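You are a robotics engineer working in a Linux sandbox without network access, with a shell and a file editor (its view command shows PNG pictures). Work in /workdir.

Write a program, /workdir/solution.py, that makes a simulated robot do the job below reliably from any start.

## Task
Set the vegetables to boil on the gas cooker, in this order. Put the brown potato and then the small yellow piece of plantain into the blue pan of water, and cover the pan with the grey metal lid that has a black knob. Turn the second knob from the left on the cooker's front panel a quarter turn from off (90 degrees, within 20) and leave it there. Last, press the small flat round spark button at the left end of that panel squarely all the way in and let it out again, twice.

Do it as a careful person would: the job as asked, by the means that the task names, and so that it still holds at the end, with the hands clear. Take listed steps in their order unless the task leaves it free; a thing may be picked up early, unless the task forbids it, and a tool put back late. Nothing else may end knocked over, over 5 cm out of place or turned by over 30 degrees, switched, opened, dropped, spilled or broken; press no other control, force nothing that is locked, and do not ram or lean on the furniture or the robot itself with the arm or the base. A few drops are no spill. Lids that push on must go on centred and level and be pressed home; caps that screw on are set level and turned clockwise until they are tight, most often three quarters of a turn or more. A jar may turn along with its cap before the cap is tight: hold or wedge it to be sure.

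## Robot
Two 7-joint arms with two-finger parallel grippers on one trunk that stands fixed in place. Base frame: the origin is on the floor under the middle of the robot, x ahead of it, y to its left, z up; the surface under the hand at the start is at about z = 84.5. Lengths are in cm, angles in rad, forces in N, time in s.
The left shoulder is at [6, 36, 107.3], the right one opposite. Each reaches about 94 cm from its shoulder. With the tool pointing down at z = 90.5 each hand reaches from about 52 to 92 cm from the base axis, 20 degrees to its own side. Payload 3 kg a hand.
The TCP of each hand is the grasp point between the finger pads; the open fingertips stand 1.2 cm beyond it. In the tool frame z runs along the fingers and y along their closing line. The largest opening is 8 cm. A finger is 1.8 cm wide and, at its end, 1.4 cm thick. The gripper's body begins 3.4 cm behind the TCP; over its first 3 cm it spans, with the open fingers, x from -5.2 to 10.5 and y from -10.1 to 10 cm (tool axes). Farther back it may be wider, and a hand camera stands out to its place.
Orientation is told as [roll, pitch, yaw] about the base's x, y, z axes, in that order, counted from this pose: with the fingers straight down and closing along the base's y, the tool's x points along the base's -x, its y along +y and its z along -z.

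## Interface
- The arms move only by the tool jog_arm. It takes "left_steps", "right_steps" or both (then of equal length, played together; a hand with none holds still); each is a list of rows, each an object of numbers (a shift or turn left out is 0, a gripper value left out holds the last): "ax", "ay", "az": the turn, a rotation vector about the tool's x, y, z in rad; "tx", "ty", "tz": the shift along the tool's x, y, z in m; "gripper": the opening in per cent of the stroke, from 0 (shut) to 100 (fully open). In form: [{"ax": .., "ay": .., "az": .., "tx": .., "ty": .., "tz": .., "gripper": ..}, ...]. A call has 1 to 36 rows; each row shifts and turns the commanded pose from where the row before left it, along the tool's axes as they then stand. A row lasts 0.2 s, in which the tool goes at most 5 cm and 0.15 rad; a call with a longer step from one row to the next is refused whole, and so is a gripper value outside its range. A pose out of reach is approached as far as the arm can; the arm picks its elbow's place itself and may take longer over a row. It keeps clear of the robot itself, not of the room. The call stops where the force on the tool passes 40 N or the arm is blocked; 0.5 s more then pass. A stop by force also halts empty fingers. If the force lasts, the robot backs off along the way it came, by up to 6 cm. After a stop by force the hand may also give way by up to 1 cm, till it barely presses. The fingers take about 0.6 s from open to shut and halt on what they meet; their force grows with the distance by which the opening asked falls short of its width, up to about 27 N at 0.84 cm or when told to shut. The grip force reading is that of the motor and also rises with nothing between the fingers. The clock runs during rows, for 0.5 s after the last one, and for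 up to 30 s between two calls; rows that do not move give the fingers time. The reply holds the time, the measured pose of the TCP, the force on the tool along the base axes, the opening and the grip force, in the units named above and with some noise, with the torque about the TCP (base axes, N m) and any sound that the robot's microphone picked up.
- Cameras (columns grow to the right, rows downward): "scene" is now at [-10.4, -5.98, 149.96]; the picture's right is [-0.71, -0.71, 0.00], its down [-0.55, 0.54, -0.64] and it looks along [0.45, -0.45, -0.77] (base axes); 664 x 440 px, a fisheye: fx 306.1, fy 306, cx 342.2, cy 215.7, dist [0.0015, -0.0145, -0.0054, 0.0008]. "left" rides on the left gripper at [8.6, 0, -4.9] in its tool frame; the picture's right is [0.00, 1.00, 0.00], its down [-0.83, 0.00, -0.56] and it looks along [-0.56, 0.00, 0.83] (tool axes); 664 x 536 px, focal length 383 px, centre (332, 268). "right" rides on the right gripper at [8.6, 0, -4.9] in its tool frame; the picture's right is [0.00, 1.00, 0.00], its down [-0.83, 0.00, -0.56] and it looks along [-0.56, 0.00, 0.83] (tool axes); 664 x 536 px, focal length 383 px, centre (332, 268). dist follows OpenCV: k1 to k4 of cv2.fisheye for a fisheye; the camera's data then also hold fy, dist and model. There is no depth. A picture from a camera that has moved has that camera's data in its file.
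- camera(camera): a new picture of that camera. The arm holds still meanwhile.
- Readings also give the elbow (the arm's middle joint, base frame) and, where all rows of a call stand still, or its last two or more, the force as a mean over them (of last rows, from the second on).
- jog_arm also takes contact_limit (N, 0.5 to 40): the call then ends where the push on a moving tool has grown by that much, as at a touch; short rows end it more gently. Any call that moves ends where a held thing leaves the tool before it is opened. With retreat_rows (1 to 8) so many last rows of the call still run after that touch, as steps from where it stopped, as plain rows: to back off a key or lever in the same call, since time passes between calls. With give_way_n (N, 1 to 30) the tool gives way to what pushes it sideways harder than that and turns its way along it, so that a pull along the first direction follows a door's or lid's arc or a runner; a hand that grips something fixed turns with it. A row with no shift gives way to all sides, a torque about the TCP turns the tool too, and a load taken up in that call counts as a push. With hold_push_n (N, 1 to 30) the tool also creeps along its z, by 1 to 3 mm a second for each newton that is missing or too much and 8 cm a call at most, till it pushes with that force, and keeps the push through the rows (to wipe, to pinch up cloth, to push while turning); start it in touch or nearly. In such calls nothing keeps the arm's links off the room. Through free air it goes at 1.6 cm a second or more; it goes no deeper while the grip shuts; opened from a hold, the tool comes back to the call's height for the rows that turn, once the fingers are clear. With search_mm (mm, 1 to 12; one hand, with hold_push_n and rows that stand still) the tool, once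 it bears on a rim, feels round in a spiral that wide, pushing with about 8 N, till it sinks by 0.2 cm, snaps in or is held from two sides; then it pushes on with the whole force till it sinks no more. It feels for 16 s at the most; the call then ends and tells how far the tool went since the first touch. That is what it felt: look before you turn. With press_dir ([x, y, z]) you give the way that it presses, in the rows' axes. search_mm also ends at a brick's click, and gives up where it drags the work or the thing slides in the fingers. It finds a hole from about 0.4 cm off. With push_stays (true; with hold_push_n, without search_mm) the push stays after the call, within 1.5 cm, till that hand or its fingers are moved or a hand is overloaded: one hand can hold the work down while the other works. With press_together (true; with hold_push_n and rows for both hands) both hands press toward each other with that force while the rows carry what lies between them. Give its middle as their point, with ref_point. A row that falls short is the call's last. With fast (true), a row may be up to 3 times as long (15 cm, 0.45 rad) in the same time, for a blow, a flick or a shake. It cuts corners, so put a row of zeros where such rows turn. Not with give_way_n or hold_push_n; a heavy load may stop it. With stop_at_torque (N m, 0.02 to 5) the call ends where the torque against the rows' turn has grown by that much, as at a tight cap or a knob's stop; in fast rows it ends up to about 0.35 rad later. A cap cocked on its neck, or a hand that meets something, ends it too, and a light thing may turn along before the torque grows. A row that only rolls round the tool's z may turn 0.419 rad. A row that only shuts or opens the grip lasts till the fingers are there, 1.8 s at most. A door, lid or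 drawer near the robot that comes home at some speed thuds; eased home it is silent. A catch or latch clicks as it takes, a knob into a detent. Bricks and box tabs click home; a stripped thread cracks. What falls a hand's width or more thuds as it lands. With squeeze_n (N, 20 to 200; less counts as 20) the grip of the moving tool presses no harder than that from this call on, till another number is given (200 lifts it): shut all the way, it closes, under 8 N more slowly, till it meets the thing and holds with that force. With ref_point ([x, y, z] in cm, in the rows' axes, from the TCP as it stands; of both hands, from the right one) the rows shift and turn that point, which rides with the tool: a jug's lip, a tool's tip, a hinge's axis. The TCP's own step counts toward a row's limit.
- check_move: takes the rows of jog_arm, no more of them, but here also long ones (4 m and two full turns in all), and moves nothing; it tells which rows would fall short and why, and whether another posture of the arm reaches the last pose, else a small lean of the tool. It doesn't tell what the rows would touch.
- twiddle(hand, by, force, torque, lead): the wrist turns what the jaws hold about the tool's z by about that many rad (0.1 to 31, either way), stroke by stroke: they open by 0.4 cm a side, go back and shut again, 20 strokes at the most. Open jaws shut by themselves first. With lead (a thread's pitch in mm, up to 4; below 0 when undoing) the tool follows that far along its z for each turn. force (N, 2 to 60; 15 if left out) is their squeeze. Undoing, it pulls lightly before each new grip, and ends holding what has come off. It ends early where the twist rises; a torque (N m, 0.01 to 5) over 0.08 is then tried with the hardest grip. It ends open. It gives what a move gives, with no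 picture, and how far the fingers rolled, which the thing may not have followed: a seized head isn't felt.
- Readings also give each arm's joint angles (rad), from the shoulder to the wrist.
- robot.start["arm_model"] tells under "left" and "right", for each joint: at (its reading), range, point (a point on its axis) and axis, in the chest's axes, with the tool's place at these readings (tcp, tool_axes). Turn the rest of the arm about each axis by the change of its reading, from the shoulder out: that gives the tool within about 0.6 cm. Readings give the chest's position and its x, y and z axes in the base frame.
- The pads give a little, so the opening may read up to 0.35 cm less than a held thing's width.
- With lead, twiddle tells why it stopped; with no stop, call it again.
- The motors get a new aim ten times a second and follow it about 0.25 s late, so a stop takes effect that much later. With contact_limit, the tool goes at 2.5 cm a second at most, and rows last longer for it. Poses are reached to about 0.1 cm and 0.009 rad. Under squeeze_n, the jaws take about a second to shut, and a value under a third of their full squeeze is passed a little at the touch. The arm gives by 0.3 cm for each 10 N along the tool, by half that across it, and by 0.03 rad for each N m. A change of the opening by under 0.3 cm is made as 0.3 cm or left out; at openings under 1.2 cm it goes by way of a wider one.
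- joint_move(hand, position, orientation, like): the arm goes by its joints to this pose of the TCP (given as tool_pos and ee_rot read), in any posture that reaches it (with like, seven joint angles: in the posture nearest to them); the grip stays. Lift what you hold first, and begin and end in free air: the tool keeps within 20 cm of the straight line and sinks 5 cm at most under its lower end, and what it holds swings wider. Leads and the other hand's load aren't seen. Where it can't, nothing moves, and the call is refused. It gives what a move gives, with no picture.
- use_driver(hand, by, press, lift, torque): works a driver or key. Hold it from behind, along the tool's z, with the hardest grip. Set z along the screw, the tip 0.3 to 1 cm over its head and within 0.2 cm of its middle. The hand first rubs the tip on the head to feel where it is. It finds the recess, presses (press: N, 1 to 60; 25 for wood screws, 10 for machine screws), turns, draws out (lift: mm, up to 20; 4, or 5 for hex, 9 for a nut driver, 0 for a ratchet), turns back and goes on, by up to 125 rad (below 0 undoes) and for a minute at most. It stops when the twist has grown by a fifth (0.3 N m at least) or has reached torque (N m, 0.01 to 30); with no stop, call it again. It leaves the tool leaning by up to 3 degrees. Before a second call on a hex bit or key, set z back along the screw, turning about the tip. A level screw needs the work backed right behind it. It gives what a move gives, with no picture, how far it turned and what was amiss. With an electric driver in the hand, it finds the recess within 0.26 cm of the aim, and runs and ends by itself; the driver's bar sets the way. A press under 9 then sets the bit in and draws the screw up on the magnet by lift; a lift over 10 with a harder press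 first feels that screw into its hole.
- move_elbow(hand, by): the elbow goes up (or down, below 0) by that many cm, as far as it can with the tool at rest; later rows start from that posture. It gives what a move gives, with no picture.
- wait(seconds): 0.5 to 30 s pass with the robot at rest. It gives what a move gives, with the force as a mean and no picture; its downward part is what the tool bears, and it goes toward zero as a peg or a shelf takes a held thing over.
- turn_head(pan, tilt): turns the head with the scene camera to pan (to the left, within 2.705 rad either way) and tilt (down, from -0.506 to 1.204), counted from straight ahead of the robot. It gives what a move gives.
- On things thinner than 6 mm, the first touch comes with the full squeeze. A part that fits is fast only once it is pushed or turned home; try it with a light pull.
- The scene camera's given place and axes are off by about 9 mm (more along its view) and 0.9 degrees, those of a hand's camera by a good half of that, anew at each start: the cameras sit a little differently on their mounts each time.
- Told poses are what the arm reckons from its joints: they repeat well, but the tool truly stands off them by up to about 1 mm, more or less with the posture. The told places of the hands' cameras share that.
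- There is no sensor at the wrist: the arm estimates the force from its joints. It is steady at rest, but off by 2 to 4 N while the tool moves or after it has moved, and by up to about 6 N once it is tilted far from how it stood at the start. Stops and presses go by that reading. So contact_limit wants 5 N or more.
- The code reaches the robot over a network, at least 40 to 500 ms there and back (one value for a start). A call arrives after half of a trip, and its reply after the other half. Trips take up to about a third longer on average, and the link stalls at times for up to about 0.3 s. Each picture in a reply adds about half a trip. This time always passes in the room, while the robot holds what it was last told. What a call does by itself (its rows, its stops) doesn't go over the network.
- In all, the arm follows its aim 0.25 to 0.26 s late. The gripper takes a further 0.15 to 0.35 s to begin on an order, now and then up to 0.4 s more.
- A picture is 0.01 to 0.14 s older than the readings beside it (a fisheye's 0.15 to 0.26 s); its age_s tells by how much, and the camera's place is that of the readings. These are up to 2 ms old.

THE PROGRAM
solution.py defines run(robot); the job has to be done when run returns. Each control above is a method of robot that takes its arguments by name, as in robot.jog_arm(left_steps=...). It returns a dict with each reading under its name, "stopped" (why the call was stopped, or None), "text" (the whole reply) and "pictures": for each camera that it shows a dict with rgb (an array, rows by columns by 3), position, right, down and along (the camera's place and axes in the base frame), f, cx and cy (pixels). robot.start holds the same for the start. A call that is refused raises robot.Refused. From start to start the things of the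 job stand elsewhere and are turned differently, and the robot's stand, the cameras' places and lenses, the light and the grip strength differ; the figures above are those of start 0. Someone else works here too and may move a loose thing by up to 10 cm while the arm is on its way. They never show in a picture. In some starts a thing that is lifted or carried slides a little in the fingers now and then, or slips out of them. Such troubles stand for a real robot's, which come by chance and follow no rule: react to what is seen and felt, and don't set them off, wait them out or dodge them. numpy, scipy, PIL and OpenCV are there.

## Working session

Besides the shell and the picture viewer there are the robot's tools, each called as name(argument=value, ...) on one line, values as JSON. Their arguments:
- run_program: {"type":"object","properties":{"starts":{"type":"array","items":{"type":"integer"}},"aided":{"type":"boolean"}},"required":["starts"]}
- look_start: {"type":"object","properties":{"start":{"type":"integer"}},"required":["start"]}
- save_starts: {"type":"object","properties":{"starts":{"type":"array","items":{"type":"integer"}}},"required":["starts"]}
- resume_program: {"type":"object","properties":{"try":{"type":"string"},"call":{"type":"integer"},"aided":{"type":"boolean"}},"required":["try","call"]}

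Start 0 reads:
time: 0.0
left_tool_pos: [33.07, -5.86, 119.02]
left_ee_rot: [0.0, 0.0, 0.0]
left_contact_force: [0.0, 0.0, 0.0]
left_torque: [0.0, 0.0, 0.0]
left_gripper_width: 8.01
left_grip_force: 0.0
left_joint angles: [0.822, -0.202, 0.159, 1.988, 0.033, 1.356, 0.97]
left_elbow: [6.11, 33.9, 139.89]
right_tool_pos: [36.58, -41.7, 125.13]
right_ee_rot: [0.002, 0.0, -0.003]
right_contact_force: [0.0, 0.0, 0.0]
right_torque: [0.0, 0.0, 0.0]
right_gripper_width: 8.01
right_grip_force: 0.0
right_joint angles: [-0.038, -0.763, -0.093, 2.285, -0.063, 1.618, -0.105]
right_elbow: [-9.91, -36.2, 135.8]
chest position: [0.0, 0.01, 107.29]
chest axes: [[1.0, 0.0002, 0.0], [-0.0002, 1.0, 0.0], [0.0, 0.0, 1.0]]
head pan, tilt: [-0.784, 0.881]
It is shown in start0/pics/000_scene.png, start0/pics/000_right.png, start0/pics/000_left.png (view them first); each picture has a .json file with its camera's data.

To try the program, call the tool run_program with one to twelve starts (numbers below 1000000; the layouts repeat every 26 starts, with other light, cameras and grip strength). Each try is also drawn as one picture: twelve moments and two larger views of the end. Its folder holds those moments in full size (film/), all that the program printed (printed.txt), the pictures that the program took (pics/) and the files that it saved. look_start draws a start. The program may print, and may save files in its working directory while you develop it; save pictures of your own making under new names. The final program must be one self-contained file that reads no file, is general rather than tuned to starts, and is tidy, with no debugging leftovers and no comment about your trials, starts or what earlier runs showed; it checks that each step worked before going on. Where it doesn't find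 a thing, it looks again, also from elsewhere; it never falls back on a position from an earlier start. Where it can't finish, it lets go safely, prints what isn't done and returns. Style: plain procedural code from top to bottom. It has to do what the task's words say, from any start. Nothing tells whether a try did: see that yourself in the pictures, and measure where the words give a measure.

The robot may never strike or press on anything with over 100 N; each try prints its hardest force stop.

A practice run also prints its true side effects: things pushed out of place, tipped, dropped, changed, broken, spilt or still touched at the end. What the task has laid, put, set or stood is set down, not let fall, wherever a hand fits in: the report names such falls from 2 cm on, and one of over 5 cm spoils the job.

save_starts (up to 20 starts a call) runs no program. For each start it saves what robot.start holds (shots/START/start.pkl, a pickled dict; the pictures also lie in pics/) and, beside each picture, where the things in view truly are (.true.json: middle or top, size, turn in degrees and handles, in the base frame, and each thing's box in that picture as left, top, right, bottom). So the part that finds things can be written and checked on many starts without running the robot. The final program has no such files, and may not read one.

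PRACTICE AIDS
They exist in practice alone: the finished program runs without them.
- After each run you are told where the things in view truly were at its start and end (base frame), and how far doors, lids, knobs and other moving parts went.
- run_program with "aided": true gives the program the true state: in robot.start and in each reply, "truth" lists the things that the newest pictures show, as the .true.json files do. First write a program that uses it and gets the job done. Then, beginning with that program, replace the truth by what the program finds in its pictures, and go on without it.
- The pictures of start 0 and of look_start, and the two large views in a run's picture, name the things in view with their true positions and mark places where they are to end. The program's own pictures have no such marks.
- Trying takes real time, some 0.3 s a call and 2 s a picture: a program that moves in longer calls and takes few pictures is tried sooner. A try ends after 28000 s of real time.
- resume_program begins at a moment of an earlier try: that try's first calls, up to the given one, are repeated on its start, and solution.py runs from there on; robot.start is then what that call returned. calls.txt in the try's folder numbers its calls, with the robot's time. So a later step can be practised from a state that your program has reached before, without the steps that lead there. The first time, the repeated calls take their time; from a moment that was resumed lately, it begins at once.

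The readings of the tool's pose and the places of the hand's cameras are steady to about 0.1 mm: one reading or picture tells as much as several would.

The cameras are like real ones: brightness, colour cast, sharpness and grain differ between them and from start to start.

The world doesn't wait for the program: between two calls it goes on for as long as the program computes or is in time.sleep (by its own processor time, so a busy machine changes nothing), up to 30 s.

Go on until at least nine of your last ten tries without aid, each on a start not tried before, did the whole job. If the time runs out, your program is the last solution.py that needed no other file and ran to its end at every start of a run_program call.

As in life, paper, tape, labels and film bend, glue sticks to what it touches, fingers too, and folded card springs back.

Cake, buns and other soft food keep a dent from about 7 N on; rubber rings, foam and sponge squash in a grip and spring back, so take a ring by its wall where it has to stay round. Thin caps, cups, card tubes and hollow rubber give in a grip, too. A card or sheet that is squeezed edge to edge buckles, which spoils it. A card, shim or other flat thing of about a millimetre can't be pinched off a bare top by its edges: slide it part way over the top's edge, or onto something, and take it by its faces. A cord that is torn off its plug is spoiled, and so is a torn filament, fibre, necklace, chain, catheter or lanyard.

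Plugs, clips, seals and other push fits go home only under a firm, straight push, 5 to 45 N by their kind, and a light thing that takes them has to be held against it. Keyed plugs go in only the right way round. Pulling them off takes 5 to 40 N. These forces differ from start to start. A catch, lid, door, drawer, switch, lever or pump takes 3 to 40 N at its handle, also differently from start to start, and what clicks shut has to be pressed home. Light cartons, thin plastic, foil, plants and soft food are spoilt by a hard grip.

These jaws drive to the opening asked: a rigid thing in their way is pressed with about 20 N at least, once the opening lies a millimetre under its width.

```bash
cd /workdir; ls -laR . | head -50; cat start0/pics/*.json; nproc; free -g; python3 -c "import cv2, numpy, scipy; print(cv2.__version__, numpy.__version__, scipy.__version__)"; pip list 2>/dev/null
```

```text
.:
total 16
drwxr-xr-x  4 agent agent 4096 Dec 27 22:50 .
drwxr-xr-x 22 root  root  4096 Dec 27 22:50 ..
drwxr-xr-x  2 agent agent 4096 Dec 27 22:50 pics
drwxr-xr-x  3 agent agent 4096 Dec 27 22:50 start0

./pics:
total 8
drwxr-xr-x 2 agent agent 4096 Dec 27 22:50 .
drwxr-xr-x 4 agent agent 4096 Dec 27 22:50 ..

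./start0:
total 12
drwxr-xr-x 3 agent agent 4096 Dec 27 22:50 .
drwxr-xr-x 4 agent agent 4096 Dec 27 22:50 ..
drwxr-xr-x 2 agent agent 4096 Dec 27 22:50 pics

./start0/pics:
total 1896
drwxr-xr-x 2 agent agent   4096 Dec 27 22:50 .
drwxr-xr-x 3 agent agent   4096 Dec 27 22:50 ..
-rw-r--r-- 1 agent agent    191 Jan  1  1970 000_left.json
-rw-r--r-- 1 agent agent 702007 Jan  1  1970 000_left.png
-rw-r--r-- 1 agent agent    194 Jan  1  1970 000_right.json
-rw-r--r-- 1 agent agent 668928 Jan  1  1970 000_right.png
-rw-r--r-- 1 agent agent    271 Jan  1  1970 000_scene.json
-rw-r--r-- 1 agent agent 543246 Jan  1  1970 000_scene.png
{"position": [24.47, -5.9, 124.0], "right": [0.0003, 1.0, 0.0007], "down": [0.8265, -0.0006, 0.5629], "along": [0.5629, 0.0004, -0.8265], "f": 382.8, "cx": 332.0, "cy": 268.0, "age_s": 0.121}{"position": [27.97, -41.75, 129.95], "right": [0.0032, 1.0, 0.0011], "down": [0.8268, -0.0033, 0.5625], "along": [0.5625, -0.0008, -0.8268], "f": 382.8, "cx": 332.0, "cy": 268.0, "age_s": 0.12}{"position": [-10.4, -5.98, 149.96], "right": [-0.706, -0.7082, 0.0], "down": [-0.5463, 0.5446, -0.6364], "along": [0.4507, -0.4493, -0.7714], "f": 306.1, "cx": 342.2, "cy": 215.7, "fy": 306.0, "dist": [0.0015, -0.0145, -0.0054, 0.0008], "model": "fisheye", "age_s": 0.2}2
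               total        used        free      shared  buff/cache   available
Mem:               3           0           3           0           0           3
Swap:              0           0           0
4.12.0 2.3.5 1.16.1
```

View /workdir/start0/pics/000_scene.png

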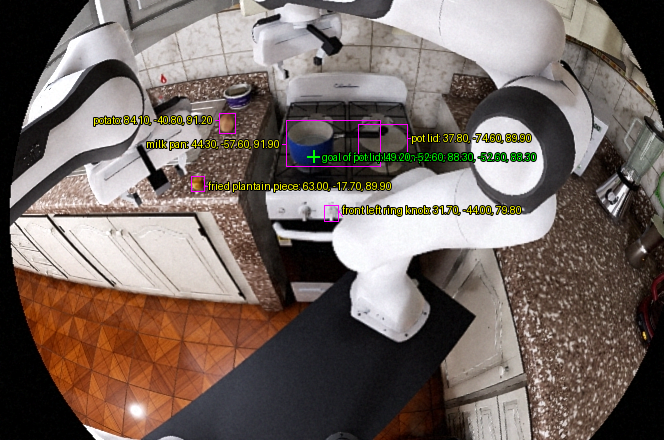

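View /workdir/start0/pics/000_right.png

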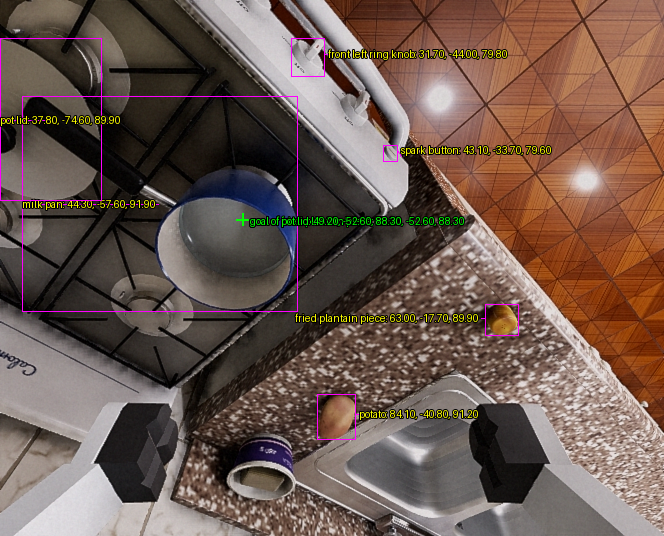

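View /workdir/start0/pics/000_left.png

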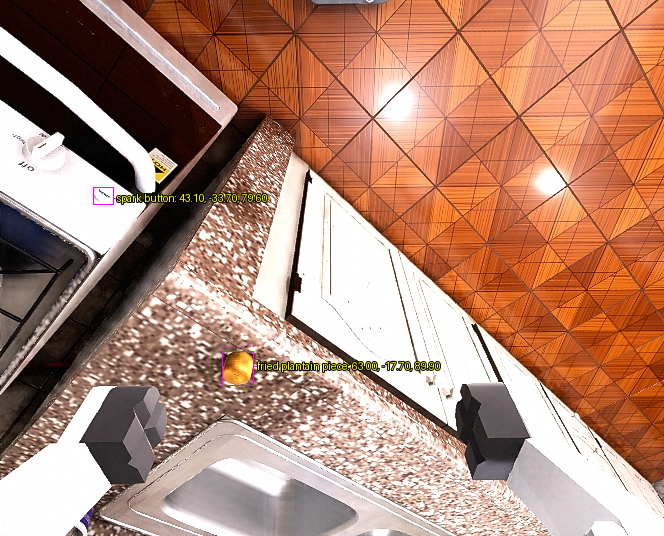

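save_starts(starts=[0,1,2,3,4,5,6,7,8,9,10,11,12,13,14,15,16,17,18,19])

```text
shots/0: start.pkl, pics/000_scene.true.json, pics/000_right.true.json, pics/000_left.true.json
shots/1: start.pkl, pics/000_scene.true.json, pics/000_right.true.json, pics/000_left.true.json
shots/2: start.pkl, pics/000_scene.true.json, pics/000_right.true.json, pics/000_left.true.json
shots/3: start.pkl, pics/000_scene.true.json, pics/000_right.true.json, pics/000_left.true.json
shots/4: start.pkl, pics/000_scene.true.json, pics/000_right.true.json, pics/000_left.true.json
shots/5: start.pkl, pics/000_scene.true.json, pics/000_right.true.json, pics/000_left.true.json
shots/6: start.pkl, pics/000_scene.true.json, pics/000_right.true.json, pics/000_left.true.json
shots/7: start.pkl, pics/000_scene.true.json, pics/000_right.true.json, pics/000_left.true.json
shots/8: start.pkl, pics/000_scene.true.json, pics/000_right.true.json, pics/000_left.true.json
shots/9: start.pkl, pics/000_scene.true.json, pics/000_right.true.json, pics/000_left.true.json
shots/10: start.pkl, pics/000_scene.true.json, pics/000_right.true.json, pics/000_left.true.json
shots/11: start.pkl, pics/000_scene.true.json, pics/000_right.true.json, pics/000_left.true.json
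shots/12: start.pkl, pics/000_scene.true.json, pics/000_right.true.json, pics/000_left.true.json
shots/13: start.pkl, pics/000_scene.true.json, pics/000_right.true.json, pics/000_left.true.json
shots/14: start.pkl, pics/000_scene.true.json, pics/000_right.true.json, pics/000_left.true.json
shots/15: start.pkl, pics/000_scene.true.json, pics/000_right.true.json, pics/000_left.true.json
shots/16: start.pkl, pics/000_scene.true.json, pics/000_right.true.json, pics/000_left.true.json
shots/17: start.pkl, pics/000_scene.true.json, pics/000_right.true.json, pics/000_left.true.json
shots/18: start.pkl, pics/000_scene.true.json, pics/000_right.true.json, pics/000_left.true.json
shots/19: start.pkl, pics/000_scene.true.json, pics/000_right.true.json, pics/000_left.true.json
```

look_start(start=1)

```text
time: 0.0
left_tool_pos: [48.38, -3.25, 127.18]
left_ee_rot: [0.0, 0.0, 0.0]
left_contact_force: [0.0, 0.0, 0.0]
left_torque: [0.0, 0.0, 0.0]
left_gripper_width: 7.99
left_grip_force: 0.2
left_joint angles: [0.649, 0.086, 0.103, 1.445, -0.009, 1.611, 0.752]
left_elbow: [14.2, 28.71, 138.1]
right_tool_pos: [19.22, -75.88, 120.01]
right_ee_rot: [0.0, 0.0, -0.002]
right_contact_force: [0.0, 0.0, 0.0]
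right_torque: [0.0, 0.0, 0.0]
right_gripper_width: 7.99
right_grip_force: 0.1
right_joint angles: [-0.972, -0.456, -0.227, 2.189, -0.099, 1.398, -1.157]
right_elbow: [0.72, -31.5, 139.18]
chest position: [-0.0, 0.01, 107.28]
chest axes: [[1.0, 0.0, 0.0], [0.0, 1.0, 0.0], [0.0, 0.0, 1.0]]
head pan, tilt: [-1.234, 0.571]
pictures: runs/002_start1/pics/000_scene.png, runs/002_start1/pics/000_right.png, runs/002_start1/pics/000_left.png
```

save_starts(starts=[20,21,22,23,24,25,26,27,28,29,30,31])

```text
shots/20: start.pkl, pics/000_scene.true.json, pics/000_right.true.json, pics/000_left.true.json
shots/21: start.pkl, pics/000_scene.true.json, pics/000_right.true.json, pics/000_left.true.json
shots/22: start.pkl, pics/000_scene.true.json, pics/000_right.true.json, pics/000_left.true.json
shots/23: start.pkl, pics/000_scene.true.json, pics/000_right.true.json, pics/000_left.true.json
shots/24: start.pkl, pics/000_scene.true.json, pics/000_right.true.json, pics/000_left.true.json
shots/25: start.pkl, pics/000_scene.true.json, pics/000_right.true.json, pics/000_left.true.json
shots/26: start.pkl, pics/000_scene.true.json, pics/000_right.true.json, pics/000_left.true.json
shots/27: start.pkl, pics/000_scene.true.json, pics/000_right.true.json, pics/000_left.true.json
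shots/28: start.pkl, pics/000_scene.true.json, pics/000_right.true.json, pics/000_left.true.json
shots/29: start.pkl, pics/000_scene.true.json, pics/000_right.true.json, pics/000_left.true.json
shots/30: start.pkl, pics/000_scene.true.json, pics/000_right.true.json, pics/000_left.true.json
shots/31: start.pkl, pics/000_scene.true.json, pics/000_right.true.json, pics/000_left.true.json
```

```bash
cd /workdir; ls -R shots/0; for f in shots/0/pics/*.true.json; do echo $f; cat $f; echo; done; python3 -c "
import pickle
s=pickle.load(open('shots/0/start.pkl','rb'))
for k,v in s.items():
    if k=='pictures':
        for c,p in v.items(): print(c,{a:(b if a!='rgb' else b.shape) for a,b in p.items()})
    else: print(k,':',v)
"
```

```text
shots/0:
pics
start.pkl

shots/0/pics:
000_left.json
000_left.png
000_left.true.json
000_right.json
000_right.png
000_right.true.json
000_scene.json
000_scene.png
000_scene.true.json
shots/0/pics/000_left.true.json
{"time_s": 0.0, "things": [{"name": "potato", "centre": [84.1, -40.8, 91.2], "size": [7.5, 6.0, 5.4], "yaw": 142.0, "tilt": 0, "foot_top_z": [88.5, 93.9]}, {"name": "milk pan", "centre": [44.3, -57.6, 91.9], "size": [28.4, 13.7, 8.5], "yaw": -135.0, "tilt": 0, "foot_top_z": [87.6, 96.1], "handles": [[38.2, -63.6, 94.9]]}, {"name": "fried plantain piece", "centre": [63.0, -17.7, 89.9], "size": [3.7, 3.7, 2.8], "yaw": -49.0, "tilt": 0, "foot_top_z": [88.5, 91.3], "box": [222, 351, 253, 385]}, {"name": "pot lid", "centre": [37.8, -74.6, 89.9], "size": [16.6, 16.6, 4.6], "yaw": -135.0, "tilt": 0, "foot_top_z": [87.6, 92.2], "handles": [[37.8, -74.6, 91.6]]}, {"name": "front left ring knob", "centre": [31.7, -44.0, 79.8], "handles": [[31.0, -43.3, 80.0]], "moves": "turns", "axis": [0.69, -0.69, -0.22], "pivot": [32.3, -44.6, 79.6], "now":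 0.0, "shut_open": [0.0, 150.0]}, {"name": "spark button", "centre": [43.1, -33.7, 79.6], "handles": [[42.8, -33.5, 79.7]], "moves": "slides", "axis": [0.69, -0.69, -0.22], "now": -0.0, "shut_open": [0.0, 0.3], "box": [93, 187, 113, 204]}]}
shots/0/pics/000_right.true.json
{"time_s": 0.0, "things": [{"name": "potato", "centre": [84.1, -40.8, 91.2], "size": [7.5, 6.0, 5.4], "yaw": 142.0, "tilt": 0, "foot_top_z": [88.5, 93.9], "box": [317, 394, 355, 439]}, {"name": "milk pan", "centre": [44.3, -57.6, 91.9], "size": [28.4, 13.7, 8.5], "yaw": -135.0, "tilt": 0, "foot_top_z": [87.6, 96.1], "handles": [[38.2, -63.6, 94.9]], "box": [22, 96, 297, 311]}, {"name": "fried plantain piece", "centre": [63.0, -17.7, 89.9], "size": [3.7, 3.7, 2.8], "yaw": -49.0, "tilt": 0, "foot_top_z": [88.5, 91.3], "box": [485, 304, 518, 335]}, {"name": "pot lid", "centre": [37.8, -74.6, 89.9], "size": [16.6, 16.6, 4.6], "yaw": -135.0, "tilt": 0, "foot_top_z": [87.6, 92.2], "handles": [[37.8, -74.6, 91.6]], "box": [0, 38, 101, 200]}, {"name": "front left ring knob", "centre": [31.7, -44.0, 79.8], "handles": [[31.0, -43.3, 80.0]], "moves": "turns", "axis": [0.69, -0.69, -0.22], "pivot": [32.3, -44.6, 79.6], "now": 0.0, "shut_open": [0.0, 150.0], "box": [291, 38, 324, 76]}, {"name": "spark button", "centre": [43.1, -33.7, 79.6], "handles": [[42.8, -33.5, 79.7]], "moves": "slides", "axis": [0.69, -0.69, -0.22], "now": -0.0, "shut_open": [0.0, 0.3], "box": [383, 145, 397, 161]}]}
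shots/0/pics/000_scene.true.json
{"time_s": 0.0, "things": [{"name": "potato", "centre": [84.1, -40.8, 91.2], "size": [7.5, 6.0, 5.4], "yaw": 142.0, "tilt": 0, "foot_top_z": [88.5, 93.9], "box": [219, 113, 235, 133]}, {"name": "milk pan", "centre": [44.3, -57.6, 91.9], "size": [28.4, 13.7, 8.5], "yaw": -135.0, "tilt": 0, "foot_top_z": [87.6, 96.1], "handles": [[38.2, -63.6, 94.9]], "box": [286, 120, 380, 166]}, {"name": "fried plantain piece", "centre": [63.0, -17.7, 89.9], "size": [3.7, 3.7, 2.8], "yaw": -49.0, "tilt": 0, "foot_top_z": [88.5, 91.3], "box": [191, 176, 204, 191]}, {"name": "pot lid", "centre": [37.8, -74.6, 89.9], "size": [16.6, 16.6, 4.6], "yaw": -135.0, "tilt": 0, "foot_top_z": [87.6, 92.2], "handles": [[37.8, -74.6, 91.6]], "box": [358, 124, 407, 155]}, {"name": "front left ring knob", "centre": [31.7, -44.0, 79.8], "handles": [[31.0, -43.3, 80.0]], "moves": "turns", "axis": [0.69, -0.69, -0.22], "pivot": [32.3, -44.6, 79.6], "now": 0.0, "shut_open": [0.0, 150.0], "box": [324, 205, 338, 221]}, {"name": "spark button", "centre": [43.1, -33.7, 79.6], "handles": [[42.8, -33.5, 79.7]], "moves": "slides", "axis": [0.69, -0.69, -0.22], "now": -0.0, "shut_open": [0.0, 0.3]}]}
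stopped : None
text : time: 0.0
left_tool_pos: [33.07, -5.86, 119.02]
left_ee_rot: [0.0, 0.0, 0.0]
left_contact_force: [0.0, 0.0, 0.0]
left_torque: [0.0, 0.0, 0.0]
left_gripper_width: 8.01
left_grip_force: 0.0
left_joint angles: [0.822, -0.202, 0.159, 1.988, 0.033, 1.356, 0.97]
left_elbow: [6.11, 33.9, 139.89]
right_tool_pos: [36.58, -41.7, 125.13]
right_ee_rot: [0.002, 0.0, -0.003]
right_contact_force: [0.0, 0.0, 0.0]
right_torque: [0.0, 0.0, 0.0]
right_gripper_width: 8.01
right_grip_force: 0.0
right_joint angles: [-0.038, -0.763, -0.093, 2.285, -0.063, 1.618, -0.105]
right_elbow: [-9.91, -36.2, 135.8]
chest position: [0.0, 0.01, 107.29]
chest axes: [[1.0, 0.0002, 0.0], [-0.0002, 1.0, 0.0], [0.0, 0.0, 1.0]]
head pan, tilt: [-0.784, 0.881]
time : 0.0
left_tool_pos : [33.07, -5.86, 119.02]
left_ee_rot : [0.0, 0.0, 0.0]
left_contact_force : [0.0, 0.0, 0.0]
left_torque : [0.0, 0.0, 0.0]
left_gripper_width : 8.01
left_grip_force : 0.0
left_joint angles : [0.822, -0.202, 0.159, 1.988, 0.033, 1.356, 0.97]
left_elbow : [6.11, 33.9, 139.89]
right_tool_pos : [36.58, -41.7, 125.13]
right_ee_rot : [0.002, 0.0, -0.003]
right_contact_force : [0.0, 0.0, 0.0]
right_torque : [0.0, 0.0, 0.0]
right_gripper_width : 8.01
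right_grip_force : 0.0
right_joint angles : [-0.038, -0.763, -0.093, 2.285, -0.063, 1.618, -0.105]
right_elbow : [-9.91, -36.2, 135.8]
chest position : [0.0, 0.01, 107.29]
chest axes : [[1.0, 0.0002, 0.0], [-0.0002, 1.0, 0.0], [0.0, 0.0, 1.0]]
head pan, tilt : [-0.784, 0.881]
scene {'position': array([-10.4 ,  -5.98, 149.96]), 'right': array([-0.706 , -0.7082,  0.    ]), 'down': array([-0.5463,  0.5446, -0.6364]), 'along': array([ 0.4507, -0.4493, -0.7714]), 'f': 306.1, 'cx': 342.2, 'cy': 215.7, 'fy': 306.0, 'dist': array([ 0.0015, -0.0145, -0.0054,  0.0008]), 'model': 'fisheye', 'age_s': 0.2, 'rgb': (440, 664, 3)}
right {'position': array([ 27.97, -41.75, 129.95]), 'right': array([0.0032, 1.    , 0.0011]), 'down': array([ 0.8268, -0.0033,  0.5625]), 'along': array([ 5.625e-01, -8.000e-04, -8.268e-01]), 'f': 382.8, 'cx': 332.0, 'cy': 268.0, 'age_s': 0.12, 'rgb': (536, 664, 3)}
left {'position': array([ 24.47,  -5.9 , 124.  ]), 'right': array([3.e-04, 1.e+00, 7.e-04]), 'down': array([ 8.265e-01, -6.000e-04,  5.629e-01]), 'along': array([ 5.629e-01,  4.000e-04, -8.265e-01]), 'f': 382.8, 'cx': 332.0, 'cy': 268.0, 'age_s': 0.121, 'rgb': (536, 664, 3)}
arm_model : {'left': {'at': [0.8217, -0.20316, 0.15917, 1.98741, 0.03264, 1.35542, 0.97058], 'range': [[-2.86234, 2.86234], [-1.72788, 1.72788], [-2.86234, 2.86234], [0.10472, 3.03687], [-2.86234, 2.86234], [-0.57596, 3.12414], [-3.64774, 2.07694]], 'point': [[6.0, 36.0, 0.0], [6.0, 36.0, 0.0], [1.66, 40.67, 30.95], [6.13, 33.94, 32.59], [28.09, 1.37, 32.43], [28.09, 1.37, 32.43], [33.06, -5.88, 21.72]], 'axis': [[0.0, 0.0, -1.0], [0.7323, 0.681, 0.0], [0.1374, -0.1478, -0.9794], [0.8287, 0.5587, 0.032], [-0.5517, 0.8061, 0.2141], [0.8252, 0.5648, 0.0001], [0.0001, -0.0003, 1.0]], 'slides': [False, False, False, False, False, False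, False], 'tcp': [33.06, -5.88, 11.72], 'tool_axes': [[-1.0, 0.0, 0.0001], [0.0, 1.0, 0.0003], [-0.0001, 0.0003, -1.0]]}, 'right': {'at': [-0.03787, -0.76184, -0.09268, 2.28429, -0.06301, 1.61722, -0.10472], 'range': [[-2.86234, 2.86234], [-1.72788, 1.72788], [-2.86234, 2.86234], [0.10472, 3.03687], [-2.86234, 2.86234], [-0.57596, 3.12414], [-3.64774, 2.07694]], 'point': [[6.0, -36.0, 0.0], [6.0, -36.0, 0.0], [-15.8, -35.17, 22.86], [-9.89, -36.16, 28.53], [27.81, -40.78, 38.53], [27.81, -40.78, 38.53], [36.56, -41.71, 27.83]], 'axis': [[0.0, 0.0, 1.0], [0.0379, 0.9993, 0.0], [-0.6898, 0.0261, 0.7235], [0.1046, 0.9925, 0.0638], [0.9931, -0.1076, 0.0461], [0.1077, 0.9942, 0.0009], [-0.0002, 0.0009, -1.0]], 'slides': [False, False, False, False, False, False, False], 'tcp': [36.56, -41.71, 17.83], 'tool_axes': [[-1.0, 0.0032, 0.0002], [0.0032, 1.0, 0.0009], [-0.0002, 0.0009, -1.0]]}}
```

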